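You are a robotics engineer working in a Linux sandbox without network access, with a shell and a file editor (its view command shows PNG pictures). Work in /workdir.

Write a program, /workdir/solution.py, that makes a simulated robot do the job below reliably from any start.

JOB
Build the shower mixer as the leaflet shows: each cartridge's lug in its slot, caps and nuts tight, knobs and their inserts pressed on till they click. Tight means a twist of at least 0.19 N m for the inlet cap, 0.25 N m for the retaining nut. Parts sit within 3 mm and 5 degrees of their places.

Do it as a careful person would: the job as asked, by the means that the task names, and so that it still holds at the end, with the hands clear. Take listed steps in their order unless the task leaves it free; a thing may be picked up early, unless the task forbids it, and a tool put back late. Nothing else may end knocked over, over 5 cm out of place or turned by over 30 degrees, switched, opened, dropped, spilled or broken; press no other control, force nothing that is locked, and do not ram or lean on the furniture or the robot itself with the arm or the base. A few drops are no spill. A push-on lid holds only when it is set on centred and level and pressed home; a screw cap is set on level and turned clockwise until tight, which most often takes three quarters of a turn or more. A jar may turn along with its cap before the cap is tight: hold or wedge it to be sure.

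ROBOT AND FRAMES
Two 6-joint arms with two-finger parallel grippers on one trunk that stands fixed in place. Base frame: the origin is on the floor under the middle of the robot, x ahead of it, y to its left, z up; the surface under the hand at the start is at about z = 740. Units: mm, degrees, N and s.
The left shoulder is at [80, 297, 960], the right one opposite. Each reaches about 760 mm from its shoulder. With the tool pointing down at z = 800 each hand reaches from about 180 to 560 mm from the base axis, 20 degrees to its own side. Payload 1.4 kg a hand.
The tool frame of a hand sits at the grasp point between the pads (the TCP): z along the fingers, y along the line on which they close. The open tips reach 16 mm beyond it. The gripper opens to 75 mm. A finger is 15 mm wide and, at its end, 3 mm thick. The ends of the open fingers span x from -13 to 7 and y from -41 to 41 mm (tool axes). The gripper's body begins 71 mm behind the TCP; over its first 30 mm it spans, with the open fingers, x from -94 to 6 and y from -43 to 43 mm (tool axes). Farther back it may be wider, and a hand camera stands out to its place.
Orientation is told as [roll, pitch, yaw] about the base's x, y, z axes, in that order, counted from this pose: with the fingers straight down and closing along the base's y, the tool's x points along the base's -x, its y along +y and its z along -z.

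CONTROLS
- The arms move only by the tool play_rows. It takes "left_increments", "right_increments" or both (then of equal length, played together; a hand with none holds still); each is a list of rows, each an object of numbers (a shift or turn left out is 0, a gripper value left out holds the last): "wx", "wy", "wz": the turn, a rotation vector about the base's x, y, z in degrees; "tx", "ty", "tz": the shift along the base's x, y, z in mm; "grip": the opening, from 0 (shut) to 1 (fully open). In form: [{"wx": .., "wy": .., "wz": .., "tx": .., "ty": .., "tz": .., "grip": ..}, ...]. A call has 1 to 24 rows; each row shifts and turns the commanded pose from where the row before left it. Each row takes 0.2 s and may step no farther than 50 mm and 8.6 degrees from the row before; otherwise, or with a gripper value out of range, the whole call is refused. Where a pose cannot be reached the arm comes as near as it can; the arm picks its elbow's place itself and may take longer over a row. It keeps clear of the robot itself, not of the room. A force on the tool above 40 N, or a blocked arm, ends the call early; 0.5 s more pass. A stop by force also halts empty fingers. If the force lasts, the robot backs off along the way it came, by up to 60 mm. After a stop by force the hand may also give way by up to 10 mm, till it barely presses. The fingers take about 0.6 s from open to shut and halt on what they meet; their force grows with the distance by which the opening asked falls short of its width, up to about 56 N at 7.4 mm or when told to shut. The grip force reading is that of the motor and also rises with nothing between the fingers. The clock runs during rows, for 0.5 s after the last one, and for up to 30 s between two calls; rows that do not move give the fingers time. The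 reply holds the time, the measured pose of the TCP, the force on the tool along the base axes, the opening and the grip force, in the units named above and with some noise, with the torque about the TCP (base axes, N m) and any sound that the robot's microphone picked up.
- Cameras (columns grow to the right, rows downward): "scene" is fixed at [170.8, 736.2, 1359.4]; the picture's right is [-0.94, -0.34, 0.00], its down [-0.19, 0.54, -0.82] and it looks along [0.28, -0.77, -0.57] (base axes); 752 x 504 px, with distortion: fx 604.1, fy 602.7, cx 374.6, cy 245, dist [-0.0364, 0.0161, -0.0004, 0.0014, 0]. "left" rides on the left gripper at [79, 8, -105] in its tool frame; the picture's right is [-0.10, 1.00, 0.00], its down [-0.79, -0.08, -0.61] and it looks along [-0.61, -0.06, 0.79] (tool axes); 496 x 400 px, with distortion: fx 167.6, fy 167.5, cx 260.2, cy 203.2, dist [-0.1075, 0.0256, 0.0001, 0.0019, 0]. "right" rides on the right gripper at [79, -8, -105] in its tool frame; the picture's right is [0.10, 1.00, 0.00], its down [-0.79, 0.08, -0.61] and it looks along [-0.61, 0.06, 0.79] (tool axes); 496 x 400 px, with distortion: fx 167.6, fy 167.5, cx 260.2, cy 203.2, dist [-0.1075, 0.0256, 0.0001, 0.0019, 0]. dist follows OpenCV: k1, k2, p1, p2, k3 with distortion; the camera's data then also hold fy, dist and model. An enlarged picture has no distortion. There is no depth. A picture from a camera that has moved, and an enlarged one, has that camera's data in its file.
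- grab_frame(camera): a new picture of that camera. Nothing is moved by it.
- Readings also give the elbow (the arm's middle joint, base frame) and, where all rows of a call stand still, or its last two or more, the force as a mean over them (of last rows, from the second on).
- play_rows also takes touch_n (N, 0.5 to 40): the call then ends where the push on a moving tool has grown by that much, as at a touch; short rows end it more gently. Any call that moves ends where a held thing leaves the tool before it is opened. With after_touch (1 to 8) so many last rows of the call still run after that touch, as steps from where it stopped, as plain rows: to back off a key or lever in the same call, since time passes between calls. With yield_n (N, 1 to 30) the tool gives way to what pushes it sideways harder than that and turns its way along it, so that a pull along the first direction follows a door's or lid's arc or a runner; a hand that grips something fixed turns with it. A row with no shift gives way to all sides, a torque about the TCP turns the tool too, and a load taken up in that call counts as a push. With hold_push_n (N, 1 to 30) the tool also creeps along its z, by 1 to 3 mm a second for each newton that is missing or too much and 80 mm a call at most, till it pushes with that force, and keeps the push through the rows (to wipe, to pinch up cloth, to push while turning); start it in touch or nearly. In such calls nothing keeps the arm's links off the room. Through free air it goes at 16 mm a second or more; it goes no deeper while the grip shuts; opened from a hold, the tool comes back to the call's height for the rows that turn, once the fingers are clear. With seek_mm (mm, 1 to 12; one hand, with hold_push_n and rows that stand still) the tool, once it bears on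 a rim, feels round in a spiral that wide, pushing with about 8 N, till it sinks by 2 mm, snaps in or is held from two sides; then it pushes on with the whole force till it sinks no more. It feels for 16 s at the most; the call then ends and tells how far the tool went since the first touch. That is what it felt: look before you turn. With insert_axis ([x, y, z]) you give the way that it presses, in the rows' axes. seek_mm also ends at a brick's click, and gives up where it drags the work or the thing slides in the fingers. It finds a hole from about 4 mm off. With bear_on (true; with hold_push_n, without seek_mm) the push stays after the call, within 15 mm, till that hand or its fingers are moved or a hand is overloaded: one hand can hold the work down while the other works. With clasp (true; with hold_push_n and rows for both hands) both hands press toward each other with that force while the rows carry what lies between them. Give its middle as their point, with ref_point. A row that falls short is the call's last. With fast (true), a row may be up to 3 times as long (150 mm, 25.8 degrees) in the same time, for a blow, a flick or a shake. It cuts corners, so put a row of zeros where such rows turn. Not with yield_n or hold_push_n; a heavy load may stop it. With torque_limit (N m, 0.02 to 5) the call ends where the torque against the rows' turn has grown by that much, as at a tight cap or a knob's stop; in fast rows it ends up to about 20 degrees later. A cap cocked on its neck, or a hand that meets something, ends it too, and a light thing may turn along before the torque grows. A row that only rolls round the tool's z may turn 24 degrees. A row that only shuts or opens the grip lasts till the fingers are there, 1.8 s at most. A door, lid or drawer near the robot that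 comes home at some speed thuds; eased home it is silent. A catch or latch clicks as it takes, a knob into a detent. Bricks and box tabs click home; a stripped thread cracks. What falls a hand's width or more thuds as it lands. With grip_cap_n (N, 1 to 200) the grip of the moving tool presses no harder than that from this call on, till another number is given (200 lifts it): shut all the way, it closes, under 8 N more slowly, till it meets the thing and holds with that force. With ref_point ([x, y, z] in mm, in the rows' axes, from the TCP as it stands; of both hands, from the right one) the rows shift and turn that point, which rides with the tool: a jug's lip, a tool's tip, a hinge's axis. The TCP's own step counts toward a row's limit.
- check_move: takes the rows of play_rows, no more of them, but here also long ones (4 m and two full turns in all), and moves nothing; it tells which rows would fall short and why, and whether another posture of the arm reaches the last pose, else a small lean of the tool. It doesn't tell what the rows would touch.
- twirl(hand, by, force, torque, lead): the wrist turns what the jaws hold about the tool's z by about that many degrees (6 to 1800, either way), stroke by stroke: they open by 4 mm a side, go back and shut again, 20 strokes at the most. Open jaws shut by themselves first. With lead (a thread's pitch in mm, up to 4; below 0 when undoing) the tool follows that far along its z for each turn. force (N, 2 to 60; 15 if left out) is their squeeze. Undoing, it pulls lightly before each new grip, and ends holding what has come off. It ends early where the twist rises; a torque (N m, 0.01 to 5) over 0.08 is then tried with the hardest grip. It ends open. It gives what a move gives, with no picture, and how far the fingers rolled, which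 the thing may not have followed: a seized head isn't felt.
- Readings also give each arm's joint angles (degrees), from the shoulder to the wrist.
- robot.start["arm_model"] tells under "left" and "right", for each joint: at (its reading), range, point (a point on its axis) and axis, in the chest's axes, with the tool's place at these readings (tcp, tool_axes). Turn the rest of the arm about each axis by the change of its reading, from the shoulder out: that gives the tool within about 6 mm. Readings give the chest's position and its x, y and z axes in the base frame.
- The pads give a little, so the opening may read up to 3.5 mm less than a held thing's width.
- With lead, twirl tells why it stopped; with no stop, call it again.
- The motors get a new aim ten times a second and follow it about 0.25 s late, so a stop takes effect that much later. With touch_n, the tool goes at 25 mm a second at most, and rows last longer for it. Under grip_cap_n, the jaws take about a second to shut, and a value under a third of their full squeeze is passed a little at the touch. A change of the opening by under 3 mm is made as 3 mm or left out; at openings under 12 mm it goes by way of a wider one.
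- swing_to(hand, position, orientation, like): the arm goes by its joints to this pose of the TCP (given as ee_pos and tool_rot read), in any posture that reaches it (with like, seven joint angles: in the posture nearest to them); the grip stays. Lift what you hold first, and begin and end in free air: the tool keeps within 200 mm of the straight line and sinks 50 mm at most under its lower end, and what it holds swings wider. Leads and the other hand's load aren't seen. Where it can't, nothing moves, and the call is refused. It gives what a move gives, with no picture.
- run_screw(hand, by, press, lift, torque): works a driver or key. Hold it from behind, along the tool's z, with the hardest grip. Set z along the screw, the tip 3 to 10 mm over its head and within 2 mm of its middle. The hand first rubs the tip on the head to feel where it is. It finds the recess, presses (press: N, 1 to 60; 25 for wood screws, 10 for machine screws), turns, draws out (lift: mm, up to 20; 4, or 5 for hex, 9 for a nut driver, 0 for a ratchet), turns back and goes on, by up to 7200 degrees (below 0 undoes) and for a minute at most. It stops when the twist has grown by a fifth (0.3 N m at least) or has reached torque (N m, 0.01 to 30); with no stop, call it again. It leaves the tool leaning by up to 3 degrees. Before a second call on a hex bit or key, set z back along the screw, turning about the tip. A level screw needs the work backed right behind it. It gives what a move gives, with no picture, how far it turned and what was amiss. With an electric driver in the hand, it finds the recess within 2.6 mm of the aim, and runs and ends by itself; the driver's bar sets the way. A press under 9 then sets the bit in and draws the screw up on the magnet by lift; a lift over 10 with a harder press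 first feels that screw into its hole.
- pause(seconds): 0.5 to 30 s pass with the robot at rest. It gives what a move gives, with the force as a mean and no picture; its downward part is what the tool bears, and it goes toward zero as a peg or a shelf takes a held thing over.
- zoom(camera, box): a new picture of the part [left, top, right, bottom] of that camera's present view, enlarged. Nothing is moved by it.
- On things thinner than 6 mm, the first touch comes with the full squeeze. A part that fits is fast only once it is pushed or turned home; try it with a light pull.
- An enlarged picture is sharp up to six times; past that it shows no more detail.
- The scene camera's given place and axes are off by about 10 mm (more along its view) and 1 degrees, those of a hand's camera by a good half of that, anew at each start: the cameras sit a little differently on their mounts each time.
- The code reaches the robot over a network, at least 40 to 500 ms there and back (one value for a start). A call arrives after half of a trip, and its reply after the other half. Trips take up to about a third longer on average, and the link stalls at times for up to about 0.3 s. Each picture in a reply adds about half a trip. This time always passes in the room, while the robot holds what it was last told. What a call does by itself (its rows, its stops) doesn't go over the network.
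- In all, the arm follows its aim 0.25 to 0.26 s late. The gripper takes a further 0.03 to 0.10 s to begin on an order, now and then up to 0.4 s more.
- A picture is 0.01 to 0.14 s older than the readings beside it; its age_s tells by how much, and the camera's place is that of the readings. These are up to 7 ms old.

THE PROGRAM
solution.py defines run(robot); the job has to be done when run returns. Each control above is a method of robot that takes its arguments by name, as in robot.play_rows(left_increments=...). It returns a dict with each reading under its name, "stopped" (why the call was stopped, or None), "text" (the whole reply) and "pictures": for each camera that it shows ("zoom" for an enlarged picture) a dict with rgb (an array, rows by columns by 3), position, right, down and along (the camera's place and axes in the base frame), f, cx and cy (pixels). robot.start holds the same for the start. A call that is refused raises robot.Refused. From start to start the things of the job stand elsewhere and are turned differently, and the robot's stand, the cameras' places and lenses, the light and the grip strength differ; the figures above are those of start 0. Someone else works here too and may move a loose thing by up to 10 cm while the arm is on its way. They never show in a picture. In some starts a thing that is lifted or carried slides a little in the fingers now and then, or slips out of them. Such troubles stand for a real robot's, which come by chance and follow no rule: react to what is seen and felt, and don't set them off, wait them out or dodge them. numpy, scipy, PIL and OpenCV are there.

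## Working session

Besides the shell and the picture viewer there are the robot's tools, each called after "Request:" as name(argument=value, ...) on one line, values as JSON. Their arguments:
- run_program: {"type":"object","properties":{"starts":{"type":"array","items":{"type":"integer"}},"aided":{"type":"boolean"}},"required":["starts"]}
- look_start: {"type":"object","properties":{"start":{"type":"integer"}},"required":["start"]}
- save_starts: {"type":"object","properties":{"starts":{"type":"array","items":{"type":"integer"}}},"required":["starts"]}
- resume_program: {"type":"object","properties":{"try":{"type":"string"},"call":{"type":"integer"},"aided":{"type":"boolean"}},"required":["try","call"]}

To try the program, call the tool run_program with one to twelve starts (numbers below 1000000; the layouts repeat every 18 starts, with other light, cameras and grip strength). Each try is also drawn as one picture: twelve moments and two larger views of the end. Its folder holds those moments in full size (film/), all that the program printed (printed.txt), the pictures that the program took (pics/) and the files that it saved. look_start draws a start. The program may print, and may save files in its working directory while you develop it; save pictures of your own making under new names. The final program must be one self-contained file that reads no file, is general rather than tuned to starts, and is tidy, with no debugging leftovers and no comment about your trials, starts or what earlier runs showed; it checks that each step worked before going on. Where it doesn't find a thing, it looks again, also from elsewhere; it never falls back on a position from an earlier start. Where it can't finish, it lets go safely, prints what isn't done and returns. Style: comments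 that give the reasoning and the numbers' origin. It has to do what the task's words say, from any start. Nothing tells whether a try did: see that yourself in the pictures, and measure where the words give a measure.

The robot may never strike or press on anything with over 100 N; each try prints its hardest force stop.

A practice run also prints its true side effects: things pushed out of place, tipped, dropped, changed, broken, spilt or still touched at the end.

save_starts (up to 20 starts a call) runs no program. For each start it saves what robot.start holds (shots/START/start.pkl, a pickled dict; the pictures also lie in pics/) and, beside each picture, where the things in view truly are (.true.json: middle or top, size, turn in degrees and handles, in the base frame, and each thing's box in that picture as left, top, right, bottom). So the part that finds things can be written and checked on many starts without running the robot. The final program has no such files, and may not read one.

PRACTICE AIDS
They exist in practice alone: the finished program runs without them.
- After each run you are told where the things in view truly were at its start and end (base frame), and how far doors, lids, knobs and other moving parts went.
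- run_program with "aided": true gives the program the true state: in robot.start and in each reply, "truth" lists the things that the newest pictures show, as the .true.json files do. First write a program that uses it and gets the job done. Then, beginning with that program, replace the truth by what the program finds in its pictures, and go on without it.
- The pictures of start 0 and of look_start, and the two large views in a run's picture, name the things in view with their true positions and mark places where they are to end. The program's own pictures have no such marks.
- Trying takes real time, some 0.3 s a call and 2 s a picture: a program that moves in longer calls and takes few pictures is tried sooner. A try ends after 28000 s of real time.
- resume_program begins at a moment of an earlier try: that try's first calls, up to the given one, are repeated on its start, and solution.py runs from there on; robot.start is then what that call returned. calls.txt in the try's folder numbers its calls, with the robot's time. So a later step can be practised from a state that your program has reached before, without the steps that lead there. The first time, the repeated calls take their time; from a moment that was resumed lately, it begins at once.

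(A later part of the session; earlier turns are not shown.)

```bash
cd /workdir; cat src/03_models.py src/04_hand.py
```

```text
# ---------------------------------------------------------------------------------------------
# The mixer, its parts and the gripper, as measured in the cameras' pictures.
#
# All work is planned in the frame of the mixer's body: the origin is on the table under its
# middle, x points away from the robot, y toward the hot (red) side and z up.
# ---------------------------------------------------------------------------------------------

INLET_Y, INLET_TOP = 94.7, 55.9
SEAT_Y, SEAT_TOP = 37.3, 64.2
PIPE_CAP = np.array([-41.3, INLET_Y, 34.4])     # the red one; the blue one is its mirror image


def body_shape():
    body = Shape().box((-46.2, -136.8, 0), (49.7, 136.8, 15.6))
    body.box((-15, -110, 15.6), (15, 110, 22), edges=False)
    body.lathe([(10.05, -INLET_Y, INLET_Y)], at=(0, 0, 34.5), axis=EY)
    for side in (1, -1):
        body.lathe([(13.5, 22, 50), (10.9, 50, INLET_TOP)], [(8.7, INLET_TOP)],
                   at=(0, side * INLET_Y, 0))
        body.lathe([(24.5, 26.6, 48.5), (19.0, 48.5, 56.5), (15.75, 56.5, SEAT_TOP)],
                   [(13.8, SEAT_TOP)], at=(0, side * SEAT_Y, 0))
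        pipe = (0, side * INLET_Y, PIPE_CAP[2])
        body.lathe([(8.35, -46.2, -36.4)], at=pipe, axis=EX)
        body.lathe([(8, -36.4, -24), (12, -24, 0)], at=pipe, axis=EX, edges=False)
    return body


def furniture_shape():
    """What stands round the work: the leaning leaflet, and the higher table on the left."""
    leaflet = [(x, y, z) for y in (-215, 215) for x, z in ((104, 0), (250, 270), (320, 0))]
    return Shape().block(np.array(leaflet, float)).box((-55, 360, 0), (600, 900, 195), edges=False)


def on_table(points, margin=0.0):
    """Whether points lie on the table's top, and neither under the body nor behind the leaflet."""
    x, y = points[..., 0], np.abs(points[..., 1])
    return ((x > -285 + margin) & (x < 190) & (y < 340 - margin)
            & ((np.abs(x - 2) > 48 + margin) | (y > 137 + margin))
            & ((x < 108 - margin) | (y > 205 + margin)))


class Kind:
    """A sort of part.

    steps: (radius, from, to) up its axis. marks: further circles (radius, at) that show.
    patch: a circle on it whose colour tells it from others, and colour: the ranges in which that
    patch's tints lie, over those of the table's wood. hold: how far above its foot the fingertips
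    end, which is as low as leaves free what has to go into its place.
    """

    def __init__(self, name, steps, marks, patch, colour, hold, squeeze=200):
        self.name, self.shape = name, Shape().lathe(steps, marks)
        self.radius, self.height = max(step[0] for step in steps), steps[-1][2]
        self.width = 2 * max(r for r, _, top in steps if top > hold)
        self.hold, self.squeeze, self.colour = hold, squeeze, np.array(colour)
        angles = np.arange(16)[:, None] * np.pi / 8
        self.patch = patch[0] * (np.cos(angles) * EX + np.sin(angles) * EY) + patch[1] * EZ

    @property
    def opening(self):
        return self.width + 16

    def likeness(self, tints):
        """From 0 to 1. Shadows change the brightness far more than the hue."""
        beyond = np.maximum(np.maximum(self.colour[:, 0] - tints, tints - self.colour[:, 1]), 0)
        return np.exp(-0.5 * ((beyond / (0.08, 0.08, 0.3)) ** 2).sum(-1))


BRASS = (-0.1, 0.25), (0.3, 0.65), (-0.6, 0.9)
BLUE = (-0.75, -0.28), (-0.95, -0.45), (-0.8, 0.2)
INSERT = [(8.5, 0, 7), (13, 7, 13.3), (10.4, 13.3, 15.8)]

# The thin plastic of valve and filter gets about half of the full squeeze.
VALVE = Kind("check valve", [(8, 0, 15)], [(5.5, 15), (8, 3.7), (8, 5.3)],
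             (3, 15), [(-1.2, -0.55), (0.1, 0.55), (-0.4, 0.4)], 8, squeeze=30)
FILTER = Kind("inlet filter", [(7.9, 0, 12.9), (6.6, 12.9, 14)], [],
              (3, 14), [(-0.28, -0.1), (-0.28, -0.1), (-0.5, 0.3)], 7.5, squeeze=30)
CAP = Kind("inlet cap", [(14.8, 0, 19.4)], [(14.8, 6.8)], (8, 19.4), BRASS, 7)
THERMOSTAT = Kind("thermostatic cartridge", [(13, 0, 37.5), (7.8, 37.5, 42), (4.9, 42, 80)],
                  [(13, 3.1), (13, 5), (13, 24), (13, 26)], (13, 31), BRASS, 50)
DIVERTER = Kind("diverter cartridge", [(13, 0, 26), (7.6, 26, 30.5), (4.9, 30.5, 68)],
                [(13, 4), (13, 5.7), (13, 13), (13, 14.7)], (13, 20), BLUE, 38)
NUT = Kind("retaining nut", [(19.2, 0, 12.7)], [(8.6, 12.7), (19.2, 6.7)], (14, 12.7), BRASS, 5)
RING = Kind("temperature stop ring", [(11.7, 0, 10.9)], [(6, 10.9)],
            (9, 10.9), [(-0.08, 0.15), (0.8, 1.8), (-0.1, 0.7)], 4)
SLEEVE = Kind("trim sleeve", [(24.5, 0, 25.8), (22.5, 25.8, 41.7)], [(20, 41.7)],
              (10, 41.7), [(-0.1, 0.1), (-0.1, 0.1), (-1.4, -0.4)], 28)
HEAT_KNOB = Kind("temperature knob", [(20.8, 0, 31.6)], [(10.4, 31.6), (20.8, 14.6), (20.8, 24.8)],
                 (15.5, 31.6), [(-0.25, 0.03), (-0.25, 0.03), (-0.45, 0.9)], 12)
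FLOW_KNOB = Kind("flow knob", [(20.8, 0, 26)], [(10.4, 26)],
                 (15.5, 26), [(-0.22, -0.04), (-0.22, -0.04), (-1.4, -0.75)], 10)
RED_INSERT = Kind("red knob insert", INSERT, [],
                  (6, 15.8), [(0.65, 1.2), (-0.2, 0.05), (-1.1, -0.3)], 7.5)
BLUE_INSERT = Kind("blue knob insert", INSERT, [], (6, 15.8), BLUE, 7.5)

# The plate mirrors anything, so it has no colour. It is too long to span and too wide to reach
# across, and is held by the web between its holes, with a finger in each.
PLATE = Kind("face plate", [(13.3, 0, 9)], [], (0, 9), [(-9, 9)] * 3, 5)
PLATE.shape, PLATE.radius = Shape().box((-30, -116, 0), (30, 116, 9)), 120
PLATE.shape.circles += [(np.array([0, y, 9]), EZ, 23.3) for y in (SEAT_Y, -SEAT_Y)]

# A finger, in the tool's frame but with y counted outward from its pad. The first six corners
# make the outline that its camera sees.
FINGER = np.array([(6.85, 20.6, -42.7), (7, 7.5, -11.3), (7, 2.7, 16), (7, -0.1, 16),
                   (-6.7, -0.1, 16), (-45.6, 1.7, -30), (-6.7, 2.7, 16), (7, 0, -71),
                   (7, 31, -60), (-80, 0, -71), (-80, 12, -71)])
FINGER_EDGES = np.array([(0, 1), (1, 2), (2, 6), (6, 5), (1, 5), (0, 5), (0, 8), (3, 4), (4, 5),
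                         (5, 9), (8, 10), (3, 7)])


def gripper_shape(width):
    """The gripper, opened to `width`, in the tool's frame."""
    gripper = Shape().box((-94, -60, -200), (12, 60, -62), edges=False)
    for side in (1, -1):
        corners = (FINGER + EY * width / 2) * (1, side, 1)
        gripper.block(corners[1:8]).block(corners[[0, 1, 5, 7, 8, 9, 10]])
        gripper.lines += list(zip(corners[:5], corners[1:6]))
    return gripper


def hand_balls(width):
    """The hand as balls (x, y, z, radius) in the tool's frame, to keep it clear of things.

    The camera's count 5 mm larger than they are, since its place on the hand is less sure.
    """
    finger = np.array([a + share * (b - a)
                       for a, b in FINGER[FINGER_EDGES]
                       for share in (0, 0.25, 0.5, 0.75)]) + EY * width / 2
    balls = [np.c_[finger * (1, side, 1), np.zeros(len(finger))] for side in (1, -1)]
    balls += [(x, y, -86, 19) for x in (-76, -44, -12) for y in (-26, 0, 26)]
    balls += [(-43, 0, -125, 33), (-43, 0, -170, 45), (-43, 0, -220, 50)]
    balls += [(10, 0, -128, 14), (35, 0, -124, 14), (60, 0, -120, 16), (86, 0, -114, 27)]
    return np.vstack(balls)


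# ---------------------------------------------------------------------------------------------
# A hand: what its readings truly mean, and how to get it somewhere.
# ---------------------------------------------------------------------------------------------

FULL_WIDTH = 75.0
ROW_SHIFT, ROW_TURN, CALL_ROWS = 45.0, 8.0, 24      # a little inside play_rows' limits
ROW_KEYS = ("tx", "ty", "tz", "wx", "wy", "wz")
# How far each joint trails its command through friction, in degrees.
JOINT_LAG = np.array([0.24, 0.85, 0.5, 0.4, 0.45, 0.36])
# A rocking that overcomes that friction in all joints while the fingertips move little.
ROCKING = np.array([0.5, 1.3, -1.0, -0.8, 0.8, 0.8])
# The joints' stiffness in N m a degree (80 and 10 N m a radian), from their give under load.
STIFFNESS = np.radians([80, 80, 80, 10, 10, 10])
# The play in the joints, in degrees, and over how much joint travel it changes.
SLACK, SLACK_MEMORY = np.array([0.15, 0.2, 0.2, 0.3, 0.35, 0.35]), 15.0


class Trouble(Exception):
    """A step did not go as it should."""


def camera_of(picture):
    axes = np.array([picture["right"], picture["down"], picture["along"]]).T
    return Pose(picture["position"], Rotation.from_matrix(axes).as_matrix())


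class Hand:
    """One arm with its gripper and camera.

    The readings are off by centimetres and degrees, so a Kalman filter learns their errors from
    every look at something known: an offset, a sag under gravity and a slack for each joint,
    and where the robot stands in the body's frame. `tool` and all goals are in that frame.
    """

    def __init__(self, robot, side):
        self.robot, self.side = robot, side
        self.outward = 1 if side == "left" else -1
        self.lens, self.wood = robot.start["pictures"][side], np.zeros(3)
        self._read(robot.start)
        self.command, self.in_step = self.reading, False
        self.load, self.held = None, None       # the part in the fingers, and its pose in the tool
        self.given_mount = self.mount = self.reading.inverse() @ camera_of(self.lens)
        ranges = np.array(robot.start["arm_model"][side]["range"])[[0, 1, 3, 4, 5, 6]]
        self.limits = ranges - 90.0 * (np.arange(6) == 4)[:, None]
        self.stand = Pose((0, 0, -740))     # the base frame in the body's frame
        self.errors = np.zeros(24)
        self.slack_at = self.angles
        self.doubt = self.first_doubt()

    def first_doubt(self):
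        """The joints may be off by degrees, but together leave the fingertips within millimetres."""
        information = np.diag(1 / np.r_[[3.0] * 6, [0.6] * 6, SLACK, 25, 25, 3, 0.4, 0.4, 4] ** 2)
        for p, yaw, lean in (((350, 300, 950), 0, 0), ((550, 100, 800), -30, 30)):
            pose = Pose(p * np.array([1, self.outward, 1]), tool_axes(self.outward * yaw, lean))
            q = arm_angles(self.side, pose)
            slopes = np.array([self.true_tool(q, e / 100).p - self.true_tool(q).p
                               for e in np.eye(24)[:12]]) * 100
            information[:12, :12] += slopes @ slopes.T / 7.0 ** 2
        return np.linalg.inv(information)

    def _read(self, reply):
        side = self.side
        turn = Rotation.from_euler("xyz", reply[side + "_tool_rot"], degrees=True).as_matrix()
        self.reading = Pose(reply[side + "_ee_pos"], turn @ TOOL_DOWN)
        self.width = reply[side + "_width"]
        self.force = np.array(reply[side + "_wrist_force"])
        self.torque = np.array(reply[side + "_torque"])

    @property
    def angles(self):
        return arm_angles(self.side, self.reading)

    # From readings to the truth and back.

    def _slack_kept(self, q):
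        return np.exp(-np.abs(q - self.slack_at).max() / SLACK_MEMORY)

    def true_tool(self, q, errors=None):
        offset, sag, slack, stand = (self.errors if errors is None else errors).reshape(4, 6)
        points, axes, tool = arm_chain(self.side, q)
        # Rough weights in N (upper arm, forearm, wrist, hand) and how many joints carry each.
        loads = [((points[1] + points[2]) / 2, 10, 2), ((points[2] + points[3]) / 2, 10, 3),
                 (points[3], 4, 4), (points[4], 4, 5), (points[4] + 70 * tool.R[:, 2], 7, 6)]
        torque = np.zeros(6)
        for centre, weight, joints in loads:
            arm, axis = (centre - points[:joints]) / 1000, axes[:joints]
            torque[:joints] += weight * (arm[:, 0] * axis[:, 1] - arm[:, 1] * axis[:, 0])
        tool = arm_chain(self.side, q + offset + sag * torque + slack * self._slack_kept(q))[2]
        return (self.stand @ tool).moved(stand, np.zeros(3))

    @property
    def tool(self):
        return self.true_tool(self.angles)

    def angles_for(self, goal):
        """The joint readings at which the tool truly is at the goal."""
        to_base = self.stand.inverse()
        reading = wanted = to_base @ goal
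        for _ in range(3):
            q = arm_angles(self.side, reading)
            reading = arm_chain(self.side, q)[2] @ (to_base @ self.true_tool(q)).inverse() @ wanted
        return arm_angles(self.side, reading)

    def reaches(self, q, bend=18.0):
        """Whether the joints have room to rock there. A straighter elbow is hard to steer."""
        return (q[2] > ELBOW_STRAIGHT + bend
                and np.all((q > self.limits[:, 0] + 5) & (q < self.limits[:, 1] - 5)))

    def inward(self, point):
        """The level direction from a point toward the arm's foot."""
        return unit((self.stand(FOOT[self.side]) - point) * (1, 1, 0))

    def heading(self, point):
        """The tool's yaw at which it reaches straight out to a point."""
        x, y, _ = -self.inward(point)
        return np.degrees(np.arctan2(y, x))

    def within_reach(self, pose):
        """The pose, drawn toward the arm's foot as far as is needed to reach it."""
        for _ in range(100):
            if self.angles_for(pose)[2] > ELBOW_STRAIGHT + 16:
                break
            pose = pose.shifted(4 * self.inward(pose.p))
        return pose

    def carrying(self, foot, yaw):
        """The tool's pose at which what it holds stands upright there."""
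        return upright(foot, yaw) @ self.held.inverse()

    @property
    def load_pose(self):
        return self.tool @ self.held

    # Looking.

    def _zoom(self, local):
        """An enlarged picture that just holds these points, given in the camera's frame."""
        lens = self.lens
        flat = local[:, :2] / np.maximum(local[:, 2], 0.5 * np.abs(local[:, :2]).max(1))[:, None]
        r2 = (flat * flat).sum(1, keepdims=True)
        uv = lens["f"] * flat * (1 + lens["dist"][0] * r2 + lens["dist"][1] * r2 * r2)
        uv += (lens["cx"], lens["cy"])
        size = np.array(lens["rgb"].shape[1::-1])
        half = size / 2 * np.clip((np.ptp(uv, axis=0) / size).max(), 1 / 6, 1)
        middle = np.clip((uv.min(0) + uv.max(0)) / 2, half, size - half)
        box = [int(round(v)) for v in np.r_[middle - half, middle + half]]
        data = self.robot.zoom(camera=self.side, box=box)["pictures"]["zoom"]
        self.reading = camera_of(data) @ self.given_mount.inverse()
        fingers = Shape().add(gripper_shape(self.width), self.mount.inverse(), edges=False)
        return Picture(data, self.tool @ self.mount, fingers, self.wood)

    def look(self, points):
        """A picture of these points, with its camera placed in the body's frame."""
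        return self._zoom((self.tool @ self.mount).inverse()(points))

    def find_camera(self):
        """Finds how the camera sits on the gripper, from the outline of the fingers."""
        self.mount, covariance = self.given_mount, spread_of(7, 0.7)
        for width, reach in ((FULL_WIDTH, 62), (24.0, 34)):
            self.open(width)
            tips = corners_of((-10, -reach, -5), (20, reach, 30))
            picture = self._zoom(self.mount.inverse()(tips))
            picture.camera, picture.fingers = self.mount, Shape()
            fit = Fit([picture], gripper_shape(self.width), Pose(), covariance, self.mount.p)
            fit.search(5 if width == FULL_WIDTH else 1).refine((8, 5, 3, 2, 1.2))
            self.mount = fit.pose.inverse() @ self.mount
            covariance = np.linalg.inv(fit.prior + fit.information) + spread_of(0.3, 0.1)
        self.open(FULL_WIDTH)
        log('camera', fit.support, self.given_mount.twist_to(self.mount))  #D
        return fit.support

    def sight(self, picture, shape, pose, pivot, own=0.0, tries=1, cover=None):
        """Fits a shape to a picture taken from where the hand is.

        `own` is the covariance of the shape's pose about the pivot; the camera's is added to it.
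        """
        q = self.angles
        kept = np.ones(24)
        kept[12:18] = self._slack_kept(q)
        self.errors, self.doubt = self.errors * kept, self.doubt * np.outer(kept, kept)
        self.doubt[12:18, 12:18] += np.diag(SLACK ** 2 * (1 - kept[12:18] ** 2))
        self.slack_at = q
        # An error of the hand shows as the opposite twist of what it sees.
        tool, at = self.true_tool(q), Pose(pivot)
        slopes = 100 * np.array([at.twist_to(tool @ self.true_tool(q, self.errors + e / 100).inverse() @ at)
                                 for e in np.eye(24)]).T
        # Blur and highlights make a shape look turned, the more so from afar.
        distance = np.linalg.norm(at.p - picture.camera.p)
        covariance = slopes @ self.doubt @ slopes.T + own + spread_of(distance / 700, distance / 600)
        fit = Fit([picture], shape, pose, covariance, at.p, cover)
        fit.gain = self.doubt @ slopes.T @ fit.prior
        return fit.search(tries).refine((7, 4, 2.5, 1.6, 1.1) if tries > 1 else (4, 2.5, 1.6, 1.1))

    def learn(self, fit):
        """Takes over the share of a fit's twist that is the hand's error. Gives the shape's pose."""
        before = self.tool
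        left = np.linalg.inv(fit.prior + fit.information)
        self.errors = self.errors + fit.gain @ fit.twist
        self.doubt = self.doubt - fit.gain @ (fit.covariance - left) @ fit.gain.T
        change = self.tool @ before.inverse()
        for picture in fit.pictures:
            picture.camera = change @ picture.camera
        return change @ fit.pose

    # Moving.

    def play(self, commands=(), rest=0, **options):
        """Plays commanded base-frame poses, then rows that stand still. Gives why it stopped."""
        rows = []
        for command in commands:
            twist = self.command.twist_to(command)
            count = int(max(np.linalg.norm(twist[:3]) / ROW_SHIFT,
                            np.linalg.norm(twist[3:]) / ROW_TURN)) + 1
            rows += [dict(zip(ROW_KEYS, map(float, twist / count)))] * count
            self.command = command
        return self.play_rows(rows + [{}] * rest, **options)

    def play_rows(self, rows, **options):
        for first in range(0, len(rows), CALL_ROWS):
            self.reply = self.robot.play_rows(
                **{self.side + "_increments": rows[first:first + CALL_ROWS]}, **options)
            self._read(self.reply)
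            if self.reply["stopped"]:
                log('  STOP', self.side, self.reply["stopped"], self.force, self.torque)  #D
                self.command, self.in_step = self.reading, False
                return self.reply["stopped"]
        return None

    def play_angles(self, path, rest=0, **options):
        return self.play([arm_chain(self.side, q)[2] for q in path], rest, **options)

    def open(self, width, **options):
        self.play_rows([{"grip": float(np.clip(width / FULL_WIDTH, 0, 1))}], **options)

    def shut(self, kind):
        """Grips. The pads give a little, so the opening reads up to 3.5 mm less than the part."""
        self.play_rows([{"grip": 0.0}], grip_cap_n=kind.squeeze)
        return -5 < self.width - kind.width < 3

    def route(self, goals):
        """The tool's poses on a way through the goals that sweeps round the arm's foot."""
        foot = self.stand(FOOT[self.side])
        poses, here = [], self.tool
        for goal in goals:
            a, b = here.p - foot, goal.p - foot
            sweep = wrap(np.degrees(np.arctan2(b[1], b[0]) - np.arctan2(a[1], a[0])))
            twist = here.twist_to(goal.moved(np.r_[0, 0, 0, 0, 0, -sweep], foot))
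            whole = here.twist_to(goal)
            count = int(max(np.linalg.norm(whole[:3]) / 38, np.linalg.norm(whole[3:]) / 7)) + 1
            poses += [here.moved(share * twist).moved(np.r_[0, 0, 0, 0, 0, share * sweep], foot)
                      for share in np.arange(1, count + 1) / count]
            here = goal
        return poses

    def go(self, *goals, settle=False):
        """Moves through free air. To settle, it ends with a fading rocking of the joints, which
        leaves each in the middle of its friction, and so where it is told."""
        path = [self.angles_for(pose) for pose in self.route(goals)]
        if settle:
            path += [path[-1] + ROCKING * size * (-1) ** k
                     for k, size in enumerate(np.linspace(2, 0.2, 10))] + [path[-1]]
        stopped = self.play_angles(path, rest=1)
        if stopped:
            raise Trouble(f"the {self.side} arm was stopped on its way")
        if settle:
            # The command is not told, but now lies about a millimetre from the reading.
            self.command = self.command.moved(
                self.command.twist_to(self.reading) * (0.4 if self.in_step else 1))
            self.in_step = True

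    def follow(self, poses, **options):
        """Moves through close poses, each joint's command running ahead by its lag."""
        path = np.array([self.angles_for(pose) for pose in poses])
        ways = np.diff(path, axis=0) * min(len(path) - 1, 5)
        return self.play_angles(path[1:] + JOINT_LAG * np.clip(ways / 0.2, -1, 1), **options)

    def slide(self, goal, step=4.0, **options):
        """Moves straight and slowly."""
        here = self.tool
        twist = here.twist_to(goal)
        count = int(max(np.linalg.norm(twist[:3]) / step, np.linalg.norm(twist[3:]) / 7)) + 1
        return self.follow([here.moved(twist * k / count) for k in range(count + 1)], **options)

    def push(self, poses, force, point):
        """Presses straight down at a point while the tool passes through the poses.

        A command far below would slide the soft arm sideways. Instead each joint is wound up by
        just the torque that this force asks of it. The force is taken off again within the call,
        since an arm that ends a call short of its command counts as blocked.
        """
        rise, fall = np.linspace(0, force, 7)[1:], np.linspace(force, 0, 5)[1:]
        poses = [poses[0]] * len(rise) + list(poses) + [poses[-1]] * len(fall)
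        forces = np.r_[rise, [force] * (len(poses) - len(rise) - len(fall)), fall]
        path = []
        for pose, newtons in zip(poses, forces):
            q = self.angles_for(pose)
            points, axes, tool = arm_chain(self.side, q)
            to_base = tool @ pose.inverse()
            moments = np.cross((to_base(point) - points) / 1000, -newtons * to_base.R[:, 2])
            path.append(q + (axes * moments).sum(1) / STIFFNESS)
        return self.play_angles(path, rest=1)
```

```bash
cd /workdir; cat src/05_survey.py src/06_bench.py
```

```text
# ---------------------------------------------------------------------------------------------
# Finding the body and the loose parts.
# ---------------------------------------------------------------------------------------------

def guess_body(picture):
    """The body's rough pose: a row of brass on a bare board, a red cap and a blue cap before it."""
    tints = picture.tints() - np.median(picture.tints(), axis=(0, 1))
    brass = np.clip(tints[..., 1] / 0.5, 0, 1)
    red = np.clip((tints[..., 0] - np.maximum(tints[..., 1], 0)) / 0.5, 0, 1)
    blue = np.clip(-tints[..., 0] / 0.5, 0, 1)
    brass, red, blue = (cv2.GaussianBlur(m, (0, 0), picture.f / 150) for m in (brass, red, blue))
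    signs = [(brass, 1, [(0, y, 40) for y in np.linspace(-INLET_Y, INLET_Y, 11)]),
             (brass, -1, [(-40, y, 15) for y in (-60, 0, 60)] + [(0, -128, 15), (0, 128, 15)]),
             (red, 0.7, [PIPE_CAP]), (blue, 0.7, [PIPE_CAP * (1, -1, 1)])]
    grid = np.mgrid[400:700:4, -300:300:4, 0:1].reshape(3, -1).T
    best = (-np.inf, None)
    # The readings are still uncorrected here, so the height is in doubt too.
    for yaw, height in itertools.product(range(-24, 25, 4), (-30, 0, 30)):
        pose = Pose(height * EZ, rot(yaw * EZ))
        score = sum(weight * picture.sample(image, picture.pixels(pose(points)[:, None] + grid)).mean(0)
                    for image, weight, points in signs)
        if score.max() > best[0]:
            best = (score.max(), pose.shifted(grid[score.argmax()]))
    score, pose = best
    ray = pose(30 * EZ) - picture.camera.p
    return score, pose.shifted(-ray * pose.p[2] / ray[2])


def find_body(hand):
    """Makes the body's frame the hand's frame. Tells whether the body was found."""
    picture = hand.look(corners_of((460, -240, 30), (620, 200, 30)))
    score, pose = guess_body(picture)
    if score < 0.7:
        return False
    hand.stand = pose.inverse() @ hand.stand
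    body = body_shape()
    for tries in (5, 1):
        picture = hand.look(corners_of((-50, -150, 0), (50, 150, 60)))
        fit = hand.sight(picture, body, Pose(), 35 * EZ, tries=tries)
        hand.learn(fit)
    log('body', score, pose.p, fit.support)  #D
    return fit.support > 0.4


class Part:
    """A part and where it is."""

    def __init__(self, kind, pose):
        self.kind, self.pose = kind, pose

    def box(self, margin=0.0):
        """The corners of a box round it, to aim a picture at."""
        half = np.array([30, 116] if self.kind is PLATE else [self.kind.radius] * 2) + margin
        return self.pose(corners_of(np.r_[-half, 0], np.r_[half, self.kind.height]))


def shape_of(parts, edges=True):
    shape = Shape()
    for part in parts:
        shape.add(part.kind.shape, part.pose, edges)
    return shape


def on_foot(pose):
    """The pose, set exactly upright on the table."""
    return upright(pose.p * (1, 1, 0), yaw_of(pose))


SURE = 0.42     # a part's own edges rate 0.5 to 0.8; knots, shadows and other parts mostly less


def in_view(picture, part, cover):
    """Whether enough of the part shows, and finely enough, to judge it."""
    eye = picture.camera.p
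    points = part.pose(part.kind.shape.edges(part.pose.inverse()(eye), 3)[0])
    share = np.mean(picture.shows(points) & ~cover.hides(points, eye))
    return share > (0.45 if part.kind is PLATE else 0.7) and picture.detail(part.pose.p) > 1.0


def colour_match(picture, part, cover):
    eye, kind = picture.camera.p, part.kind
    points = part.pose(kind.patch[~kind.shape.hides(kind.patch, part.pose.inverse()(eye))])
    points = points[picture.shows(points) & ~cover.hides(points, eye)]
    if kind is PLATE or len(points) == 0:
        return float(kind is PLATE)
    return kind.likeness(np.median(picture.tints_at(points), axis=0))


def rate(picture, part, cover, doubt=2.0):
    """How sure it is that the part stands about there, by edges and colour, and just where."""
    fit = Fit([picture], part.kind.shape, part.pose, spread_of((doubt, doubt, 0.5), (0.5, 0.5, 2)),
              part.pose.p, cover).search().refine((2.5, 1.6, 1.1))
    return fit.support * colour_match(picture, Part(part.kind, fit.pose), cover), on_foot(fit.pose)


def likely_spots(picture, kind, shape):
    """The three places on the table where the shape's edges show best, the colour being right."""
    cell, eye, found = 30, picture.camera.p, []
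    centres = np.mgrid[-270:190:cell, -330:331:cell, 0:1].reshape(3, -1).T.astype(float)
    shifts = np.mgrid[-cell / 2:cell / 2:1.5, -cell / 2:cell / 2:1.5, 0:1].reshape(3, -1).T
    for centre in centres[picture.shows(centres + kind.height / 2 * EZ, -30)]:
        spots = centre + shifts
        patches = spots + kind.patch[np.argmax(kind.patch @ (eye - centre))]
        fits = on_table(spots, 6) & (kind.likeness(picture.tints_at(patches)) > 0.3)
        if fits.any() and picture.detail(centre) > 1.0:
            points, tangents = shape.edges(eye - centre, 4)
            scores = picture.place_scores(points + centre, tangents, shifts[fits])
            found.append((scores.max(), spots[fits][scores.argmax()]))
    spots = []
    for score, spot in sorted(found, key=lambda entry: -entry[0]):
        if score > 0.25 and all(np.linalg.norm(spot - other) > 12 for other in spots):
            spots.append(spot)
    return spots[:3]


def likely_poses(picture, kind):
    if kind is not PLATE:
        return [Pose(spot) for spot in likely_spots(picture, kind, kind.shape)]
    # Find one of the plate's holes, then turn the plate about it till the rest fits too.
    hole = Shape()
    hole.circles.append((PLATE.height * EZ, EZ, PLATE.shape.circles[0][2]))
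    points, tangents = PLATE.shape.edges(1e4 * EZ, 6)
    best = []
    for spot in likely_spots(picture, PLATE, hole)[:2]:
        poses = [upright(spot, yaw) @ Pose(SEAT_Y * EY) for yaw in np.arange(0, 360, 1.5)]
        scores = [picture.place_scores(pose(points), tangents @ pose.R.T, np.zeros((1, 3)))[0]
                  for pose in poses]
        best.append(poses[int(np.argmax(scores))])
    return best


def identify(pictures, wanted, known, cover):
    """Finds parts of the kinds wanted standing on the table, beside those that are known.

    A template also fits pieces of other things, but seldom from two sides. So each candidate is
    rated in all pictures that show it, and of two rivals the one that explains more edges wins.
    """
    rated = []
    for picture, kind in itertools.product(pictures, dict.fromkeys(wanted)):
        for pose in likely_poses(picture, kind):
            part = Part(kind, pose)
            if (any(other.kind is kind and np.linalg.norm(other.pose.p - pose.p) < 5
                    for _, other, _ in rated) or not in_view(picture, part, cover)):
                continue
            sure, part.pose = rate(picture, part, cover)
            if sure > SURE:
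                views = [(view.detail(pose.p) ** 2, rate(view, part, cover, 3)[0])
                         for view in pictures if view is not picture and in_view(view, part, cover)]
                weights, rates = zip((picture.detail(pose.p) ** 2, sure), *views)
                sure = np.average(rates, weights=weights)
                length = len(kind.shape.edges(picture.camera.p - pose.p, 2)[0])
                rated.append(((sure - SURE + 0.08) * np.sqrt(length), part, picture.camera.p))
                part.sure = sure  #D
    chosen, wanted = [], list(wanted)
    for evidence, part, eye in sorted(rated, key=lambda entry: -entry[0]):
        others = shape_of(known + chosen)
        room = 10 if part.kind is PLATE else part.kind.radius - 3
        if (evidence > 0 and part.kind in wanted and others.distance(part.pose([4 * EZ]))[0] > room
                and not others.hides(part.pose([part.kind.patch.mean(0)]), eye)[0]):
            chosen.append(part)
            wanted.remove(part.kind)
    return chosen


# ---------------------------------------------------------------------------------------------
# The bench: what stands where, and how the hands get about between it.
# ---------------------------------------------------------------------------------------------

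# The left hand's views of its half of the table: TCP, yaw, lean, and the tiles (x, x, y, y) that
# are enlarged, each to about two pixels a millimetre. The last view sees behind the body.
VIEWS = [((-215, 165, 200), -8, 18, [(-280, -130, -25, 170), (-280, -130, 145, 335),
                                     (-160, -25, -25, 170), (-160, -25, 145, 335)]),
         ((-90, 225, 190), -5, 28, [(-60, 60, 130, 335), (30, 160, 130, 335)]),
         ((35, 70, 190), -45, 26, [(45, 115, -35, 150)])]
LEANS = (30, 25, 35, 20, 40, 15, 44, 47)    # beyond 47 degrees the camera is lower than the tips
CRUISE = 95         # what travels stays this high: over the tallest part, wherever that is put


def grasp_pose(foot, hold, yaw, lean):
    """The tool with its lowest corner `hold` above a part's foot and just short of its axis."""
    axes = tool_axes(yaw, lean)
    short = np.clip(1.7 / np.tan(np.radians(lean)), 3, 7)
    return Pose(foot + hold * EZ - short * rot(yaw * EZ)[:, 0] - axes @ (7, 0, 16), axes)


def room_for(balls, tool, obstacles):
    """The least gap between the hand and the obstacles."""
    return (obstacles.distance(tool(balls[:, :3])) - balls[:, 3]).min()


class Bench:
    def __init__(self, robot):
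        self.hands = [Hand(robot, side) for side in ("left", "right")]
        self.loose, self.fitted = [], []
        self.busy = None        # the one hand that is not parked

    def mixer(self):
        return body_shape().add(shape_of(self.fitted))

    def obstacles(self, but=()):
        loose = shape_of(part for part in self.loose if part not in but)
        return furniture_shape().add(self.mixer()).add(loose)

    # Getting about.

    def use(self, hand):
        """One hand works at a time; the other waits beside the robot."""
        if self.busy not in (None, hand):
            self.park(self.busy)
        self.busy = hand

    def park(self, hand):
        self.travel(hand, Pose(hand.stand((290, hand.outward * 380, 1010)), tool_axes(0, 20)))
        self.busy = None

    def travel(self, hand, goal, settle=False):
        """Goes straight up, across at the least height that clears everything, and down."""
        self.use(hand)
        balls, obstacles, start = hand_balls(hand.width), self.obstacles(), hand.tool
        if hand.load:
            points = hand.held(hand.load.kind.shape.edges(-1e4 * EZ + EX, 12)[0])
            balls = np.vstack([balls, np.c_[points, np.zeros(len(points))]])

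        def raised(pose, height):
            lowest = (pose(balls[:, :3])[:, 2] - balls[:, 3]).min()
            return hand.within_reach(pose.shifted(max(0, height - lowest) * EZ))

        for height in range(CRUISE, 260, 15):
            goals = [raised(start, height), raised(goal, height)]
            way = hand.route(goals)[len(hand.route(goals[:1])) - 1:]
            way += [a.moved(a.twist_to(b) / 2) for a, b in zip(way, way[1:])]
            if min(room_for(balls, pose, obstacles) for pose in way) > 12:
                break
        hand.go(*goals, goal, settle=settle)

    def rise(self, hand, by):
        hand.slide(hand.within_reach(hand.tool.shifted(by * EZ)), step=8)

    # Looking.

    def fix(self, hand, points=None, cover=None):
        """Corrects the hand's errors by a look at the mixer. Gives the picture."""
        whole = corners_of((-50, -145, 0), (50, 145, 70))
        for tries in (1, 3, 5):
            points = whole if points is None or tries > 1 else points
            picture = hand.look(points)
            fit = hand.sight(picture, self.mixer(), Pose(), points.mean(0), tries=tries, cover=cover)
            log(' fix', hand.side, fit.support, fit.count, fit.twist)  #D
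            if fit.support > SURE and fit.count > 100:
                hand.learn(fit)
                return picture
            snap(picture, [(self.mixer(), fit.pose)], 'POOR FIX')  #D
            hand.doubt = hand.doubt * 3
        raise Trouble("the mixer was not seen where it should be")

    def get_ready(self):
        """Finds each camera's place on its hand, and the mixer."""
        for hand in self.hands:
            hand.go(Pose((290, hand.outward * 380, 270), tool_axes(0, 20)))
        for hand in self.hands:
            self.use(hand)
            for y, yaw in ((120, -8), (190, -25), (60, 5)):
                hand.stand, hand.errors = Pose((0, 0, -740)), np.zeros(24)
                hand.doubt = hand.first_doubt()
                hand.go(Pose((255, hand.outward * y, 265), tool_axes(hand.outward * yaw, 32)))
                if hand.find_camera() > 0.6 and find_body(hand):
                    break
            else:
                raise Trouble("the mixer's body was not found")
            yield hand

    def scan(self, hand, shift=(0, 0, 0)):
        """Pictures of the hand's half of the table."""
        mirror, pictures = np.array([1, hand.outward, 1]), []
        hand.open(FULL_WIDTH)
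        for p, yaw, lean, tiles in VIEWS:
            view = Pose((p + np.array(shift)) * mirror, tool_axes(hand.outward * yaw, lean))
            self.travel(hand, hand.within_reach(self.off_the_robot(hand, view)))
            self.fix(hand)
            pictures += [hand.look(corners_of((x0, y0, 15), (x1, y1, 15)) * mirror)
                         for x0, x1, y0, y1 in tiles]
        grid = np.mgrid[-270:100:8, -330:330:8, 0:1].reshape(3, -1).T.astype(float)
        tints = [view.tints_at(grid[on_table(grid) & view.shows(grid)]) for view in pictures[:4]]
        hand.wood = hand.wood + np.median(np.vstack(tints), axis=0)
        for picture in pictures:
            picture.wood = hand.wood
            stash(picture, hand, 'scan')  #D
        return pictures

    @staticmethod
    def off_the_robot(hand, pose):
        """The pose, pushed out as far as keeps the hand's camera off its own shoulder."""
        gap = np.linalg.norm((pose.p - hand.stand(FOOT[hand.side]))[:2])
        return pose.shifted(-max(0, 265 - gap) * hand.inward(pose.p))

    def missing(self):
        """The kinds of the parts that are neither fitted nor known to be on the table."""
        kinds = [step.kind for step in STEPS]
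        for part in self.loose + self.fitted + [hand.load for hand in self.hands if hand.load]:
            kinds.remove(part.kind)
        return kinds

    def take_stock(self, pictures):
        found = identify(pictures, self.missing(), self.loose, self.mixer())
        self.loose += found
        log('found', [(p.kind.name, round(float(p.sure), 2), p.pose.p[:2].round().tolist()) for p in found], 'missing', [k.name for k in self.missing()])  #D

    def look_for(self, kind):
        """Goes over the whole table again, each time from other places, till such a part shows."""
        for shift in ((0, 0, 0), (30, -45, 25), (-20, 40, -15)):
            for hand in sorted(self.hands, key=lambda hand: hand is not self.busy):
                self.take_stock(self.scan(hand, shift))
                if any(part.kind is kind for part in self.loose):
                    return
        raise Trouble(f"no {kind.name} was found")

    def review(self, hand, around):
        """Checks the loose parts near a point and follows up any that someone has moved.

        Tells whether all are where they were.
        """
        picture = hand.look(around + corners_of((-110, -115, 10), (90, 115, 30)))
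        stash(picture, hand, 'review')  #D
        gone = []
        for part in self.loose:
            cover = self.mixer().add(shape_of(other for other in self.loose if other is not part))
            if in_view(picture, part, cover):
                sure, pose = rate(picture, part, cover, 4)
                if sure > SURE - 0.08:
                    part.pose = pose
                else:
                    log('  gone?', part.kind.name, sure, part.pose.p)  #D
                    gone.append(part)
        stayed = [part for part in self.loose if part not in gone]
        found = identify([picture], [part.kind for part in gone] + self.missing(), stayed, self.mixer())
        for new in found:
            twins = [part for part in gone if part.kind is new.kind]
            log('  seen anew', new.kind.name, new.sure, new.pose.p)  #D
            if twins:
                gone.remove(twins[0])
                twins[0].pose = new.pose
            else:
                self.loose.append(new)
        return not found

    # Choosing how to stand the hand.

    @staticmethod
    def strain(hand, tool, balls, obstacles):
        """How awkward a pose is: tight, near the end of the reach, or with the wrist twisted."""
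        q = hand.angles_for(tool)
        if not hand.reaches(q):
            return np.inf
        # The robot's own platform ends at x = 160, between 845 and 895 above the floor.
        platform = Shape().box((-200, -450, 845), (160, 450, 895))
        room = min(room_for(balls, tool, obstacles),
                   room_for(balls, hand.stand.inverse() @ tool, platform))
        if room < 1.5:
            return np.inf
        return (6 * np.exp(-room / 4) + 2 * np.exp((ELBOW_STRAIGHT + 18 - q[2]) / 10)
                + (q[4] / 30) ** 2 + (q[5] / 50) ** 2)

    def best_yaw(self, hand, lean, kind, pose, obstacles):
        """The least strain with which the hand holds such a part at a pose, and at what yaw."""
        heading, balls = hand.heading(pose.p), hand_balls(kind.opening)
        if kind is PLATE:
            yaws = [heading + wrap(2 * (yaw_of(pose) - heading)) / 2]
        else:
            yaws = heading + np.array([0, -10, 10, -20, 20, -32, 32, -45, 45, -60, 60, -75, 75])
        if not hand.reaches(hand.angles_for(grasp_pose(pose.p, kind.hold, heading, lean))):
            return np.inf, heading
        best = (np.inf, heading)
        for yaw in yaws:
            tool = grasp_pose(pose.p, kind.hold, yaw, lean)
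            best = min(best, (self.strain(hand, tool, balls, obstacles), yaw))
            if best[0] < 0.7:
                break
        return best

    def plan_move(self, part, goal, but=()):
        """The easiest way for one hand to take a part to a pose. A part stays upright, so the
        hand leans the same at both ends."""
        obstacles = self.obstacles([part, *but])
        best = Move(np.inf, part, None, 0, 0, 0)
        for lean, hand in itertools.product(LEANS, self.hands):
            strain = ((lean - 30) / 10) ** 2
            if strain < best.strain:
                there, last = self.best_yaw(hand, lean, part.kind, goal, obstacles)
                if strain + there < best.strain:
                    here, first = self.best_yaw(hand, lean, part.kind, part.pose, obstacles)
                    if strain + there + here < best.strain:
                        best = Move(strain + there + here, part, hand, lean, first, last)
        return best

    def plan_shift(self, part, goal=None):
        """A move to a free spot in front of the body, from where the goal is within easy reach."""
        obstacles, kind = self.obstacles([part]), part.kind
        spots = np.mgrid[-240:-70:15, -270:271:15, 0:1].reshape(3, -1).T.astype(float)
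        ends = [y * EY for y in (-90, -45, 0, 45, 90)] if kind is PLATE else [np.zeros(3)]
        free = np.min([obstacles.distance(spots + end + 5 * EZ) for end in ends], axis=0)
        free -= 40 if kind is PLATE else kind.radius
        between = np.mean([hand.stand((400, 0, 740)) for hand in self.hands], axis=0)
        merit = np.minimum(free, 35) - np.linalg.norm(spots - between, axis=1) / 10
        merit[(free < 12) | (np.linalg.norm(spots - part.pose.p, axis=1) < 50)] = -np.inf
        best = (np.inf, None, None)
        for _ in range(5):
            spot = spots[merit.argmax()]
            if merit.max() == -np.inf or best[0] < 6:
                break
            merit[np.linalg.norm(spots - spot, axis=1) < 45] = -np.inf
            move = self.plan_move(part, Pose(spot))
            strain = move.strain
            if goal and strain < np.inf:
                strain += self.plan_move(Part(kind, Pose(spot)), goal, [part]).strain
            if strain < best[0]:
                best = (strain, move, spot)
        return best

    def plan_turning(self, part):
        """The hand, its lean and the yaws that give the longest easy stroke round a part."""
        balls, obstacles, best = hand_balls(part.kind.opening), self.obstacles(), (-np.inf,)
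        for lean, hand in itertools.product(LEANS, self.hands):
            yaws = [hand.heading(part.pose.p)] * 2
            for end, step in enumerate((5, -5)):
                for yaw in yaws[end] + step * np.arange(11):
                    tool = grasp_pose(part.pose.p, part.kind.hold, yaw, lean)
                    if self.strain(hand, tool, balls, obstacles) > 6:
                        break
                    yaws[end] = yaw
            merit = yaws[0] - yaws[1] - 1.5 * abs(lean - 30) + (hand is self.busy)
            if yaws[0] > yaws[1] and merit > best[0]:
                best = (merit, hand, lean, *yaws)
        if len(best) == 1:
            raise Trouble(f"no hand has room to turn the {part.kind.name}")
        return best[1:]


Move = namedtuple("Move", "strain part hand lean first last")      # first, last: the tool's yaws
```

```bash
cd /workdir; head -90 runs/034_start0/log.txt | cut -c1-200
```

```text
camera 0.76 [-13.92, 1.26, 12.23, 0.06, 0.48, -0.86]
body 2.05 [582.31, 9.35, 0.0] 0.71
 fix left 0.73 879 [3.28, 7.97, 0.13, -0.19, -1.32, -0.67]
 fix left 0.69 973 [2.18, 5.57, -0.65, 0.37, -1.06, -0.24]
 fix left 0.31 671 [-12.93, 3.08, 6.92, -0.99, 3.94, -0.56]
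    [s1]
 fix left 0.72 724 [20.77, -9.76, 31.55, -1.54, -4.7, -0.15]
camera 0.75 [-2.43, -2.32, -3.63, 0.12, -0.08, 0.57]
body 2.17 [587.23, 66.37, 0.0] 0.69
 fix right 0.69 938 [0.67, -3.52, 0.43, 0.71, -1.02, 0.17]
 fix right 0.68 1020 [1.1, -1.49, -1.26, 0.18, -0.69, -0.02]
 fix right 0.36 1029 [11.1, -3.89, 19.36, 1.11, -7.45, -0.12]
    [s2]
 fix right 0.69 1052 [0.74, 4.74, 10.94, 0.92, -0.72, 0.06]
found [('face plate', 0.63, [-122.0, 14.0]), ('trim sleeve', 0.7, [15.0, 286.0]), ('thermostatic cartridge', 0.7, [-212.0, 167.0]), ('trim sleeve', 0.66, [71.0, -273.0]), ('retaining nut', 0.75, [-4.0
=== STEP 0 check valve call 51 time 41.7 cpu 25.64
PICK check valve [-179.14, 214.41, -0.0] left 30 -19.19 -24.83 0.99
 see check valve 0.69 [-1.54, 0.55, -1.97, -0.06, -1.28, -0.01]
    [s3]
 see check valve 0.58 [-0.08, 1.17, -1.31, 0.86, 1.24, -0.05]
    [s4]
 down [1.65, 1.2, -0.02, 0.12, -0.15, 0.01] [-1.9, -0.1, 1.0]
 shut 14.7 29.0
 hold 0.63 0.63 [0.07, -0.28, 1.3, 0.0, 2.01, -0.01] 14.7
 fix left 0.67 1138 [-7.77, 5.19, -12.86, 0.26, 2.19, 0.14]
 hold 0.74 0.74 [-0.54, -0.25, 1.19, 0.12, -0.26, -0.08] 14.7
    [s5]
 fix left 0.65 1118 [-1.18, -0.33, -1.35, -0.15, 0.19, -0.13]
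 hold 0.75 0.75 [-0.06, 0.05, -0.16, -0.15, -1.17, 0.08] 14.7
    [s6]
 hover [0.79, 1.14, 0.21, -0.19, -1.39, 0.37]
 fix left 0.65 1139 [-1.16, -0.09, -0.79, -0.04, 0.16, 0.02]
 hold 0.75 0.75 [-0.12, -0.02, 0.22, 0.09, 0.04, -0.06] 14.7
    [s7]
 hover [-0.17, -0.31, -0.7, -0.04, 0.15, 0.03]
 SET check valve 1.2 0 [0.77, 0.39, 52.13] caught 53 [-0.1, -0.1, 0.7] T [569, 134, 54.0]/-83.0/1
 fix left 0.68 1136 [-1.76, -0.8, -1.18, -0.29, 0.88, 0.0]
 depth (0.0, None)
    [s8]
PICK check valve [-71.33, -226.0, -0.0] left 40 -52.14 -24.83 2.61
 see check valve 0.36 [-8.93, -0.66, -7.03, 1.6, 1.18, -0.3]
    [s9]
MOVED
 fix left 0.71 892 [1.89, 1.95, 0.2, 0.1, 0.23, 0.07]
 fix left 0.68 967 [1.34, 1.22, -1.79, 0.2, 0.29, -0.01]
 fix left 0.22 644 [-0.52, 1.71, -2.05, -1.03, 1.06, 0.01]
    [s10]
 fix left 0.3 663 [-15.54, -13.98, 1.43, -1.99, 4.06, -1.55]
    [s11]
 fix left 0.71 801 [12.5, -6.78, 14.15, -1.08, -1.84, -0.03]
found [] missing ['check valve', 'check valve', 'diverter cartridge']
 fix right 0.7 915 [-1.01, 1.07, -0.8, 0.15, -0.38, 0.28]
 fix right 0.68 1019 [0.85, -2.93, -3.03, -0.14, -0.15, -0.2]
 fix right 0.69 1040 [-5.04, -0.14, -2.54, 0.14, 1.0, -0.03]
found [('check valve', 0.78, [-70.0, -226.0])] missing ['check valve', 'diverter cartridge']
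PICK check valve [-70.28, -226.24, -0.0] left 40 -52.08 -24.83 2.69
 see check valve 0.0 [-10.62, 2.52, -7.82, -0.58, 1.88, -0.13]
    [s12]
MOVED
 fix left 0.71 899 [0.04, 0.91, 0.52, 0.13, 0.35, 0.12]
 fix left 0.69 961 [-0.86, 1.54, -2.48, 0.33, 0.45, 0.02]
 fix left 0.71 756 [8.66, -5.88, 10.81, -0.92, -1.58, -0.04]
found [('diverter cartridge', 0.48, [63.0, -13.0])] missing ['check valve', 'check valve']
 fix right 0.69 903 [-0.07, 1.54, 0.88, 0.21, -0.45, 0.21]
 fix right 0.68 1026 [1.28, -2.48, -1.18, -0.12, -0.36, -0.16]
 fix right 0.69 1013 [6.22, 4.76, 10.94, 0.82, -1.11, -0.03]
found [('check valve', 0.78, [-70.0, -226.0])] missing ['check valve']
PICK check valve [-70.25, -226.25, 0.0] left 40 -52.08 -24.83 2.7
 see check valve 0.0 [-1.95, -0.09, 10.68, -0.94, -1.94, 0.24]
    [s13]
  seen anew check valve 0.53 [-114.7, -169.33, -0.0]
MOVED
PICK check valve [-114.7, -169.33, -0.0] left 30 -52.09 -24.83 0.75
 see check valve 0.69 [31.69, -48.09, -33.61, 1.77, 0.42, -0.2]
    [s14]
   TEXT 169 left hand out of reach, approached as far as the arm can: row 9 (row 9: the arm is stretched; short by 22.0 mm and 4.0 degrees)
 see check valve 0.25 [5.69, -9.77, -7.3, 1.22, 1.32, -0.27]
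    [s15]
  gone? retaining nut 0.0 [-230.96, -239.18, 0.0]
  gone? flow knob 0.01 [-153.29, -223.47, -0.0]
  gone? inlet cap 0.0 [-221.21, -151.56, -0.0]
  seen anew check valve 0.63 [-116.63, -187.14, -0.0]
MOVED
PICK check valve [-116.63, -187.14, -0.0] left 35 -53.2 -24.83 1.31
 see check valve 0.0 [6.53, -14.69, 0.97, -3.59, -3.52, 1.22]
    [s16]
MOVED
 fix left 0.72 981 [2.88, 5.04, -1.32, -0.53, 0.27, -0.59]
 fix left 0.69 936 [-7.45, 1.62, -10.44, -0.2, 2.09, -0.45]
 fix left 0.71 657 [0.1, -4.52, 4.82, -0.42, 0.2, -0.3]
```

```bash
cd /workdir; cat dev/lib.py; cat > dev/show.py <<'E'
import sys, cv2, numpy as np
d = sys.argv[1]; ns = [int(a) for a in sys.argv[2:]]
ims = [cv2.imread('/workdir/runs/%s/s%03d.jpg' % (d, n)) for n in ns]
cols = min(len(ims), 3 if len(ims) != 4 else 2); h, w = ims[0].shape[:2]
s = min(1, 1500 / (cols * w)); w, h = int(w * s), int(h * s)
ims = [cv2.resize(i, (w, h), interpolation=cv2.INTER_AREA) for i in ims]
while len(ims) % cols: ims.append(np.zeros_like(ims[0]))
cv2.imwrite('/workdir/tmp/m.png', np.vstack([np.hstack(ims[i:i + cols]) for i in range(0, len(ims), cols)]))
E
python3 dev/show.py 034_start0 1 8 9 12 13 14
```

```text
import sys, glob, pickle, time
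sys.path.insert(0,'/workdir/dev'); from mont import mont
def log(*a): print(*[np.round(np.asarray(x,float), 2).tolist() if isinstance(x, (np.ndarray, float, np.floating)) else x for x in a])
for _f in sorted(glob.glob('/workdir/src/0*.py')): exec(compile(open(_f).read(), _f, 'exec'))
np.set_printoptions(precision=2, suppress=True, linewidth=200)
def pic_of(d):
    cam=Pose(*d['cam']); fingers=Shape().add(gripper_shape(d['w']), cam.inverse()@Pose(*d['tool']), edges=False)
    p=Picture(d, cam, fingers, d.get('wood',(0,0,0))); p.d=d; return p
def draw(pic, pts=None, k=1.0, gain=1.25, col=(255,255,0), text=None):
    im=cv2.resize(cv2.convertScaleAbs(np.ascontiguousarray(pic.rgb[:,:,::-1]),alpha=gain),None,fx=k,fy=k,interpolation=cv2.INTER_CUBIC)
    if pts is not None and len(pts):
        for u in pic.pixels(pts[pic.shows(pts)]): cv2.circle(im,(int(((u[0]+.5)*k-.5)*16),int(((u[1]+.5)*k-.5)*16)),9,col,-1,cv2.LINE_AA,4)
    im=cv2.rotate(im,cv2.ROTATE_180)
    if text: cv2.putText(im,text,(4,16),0,.5,(0,255,0),1,cv2.LINE_AA)
    return im
```

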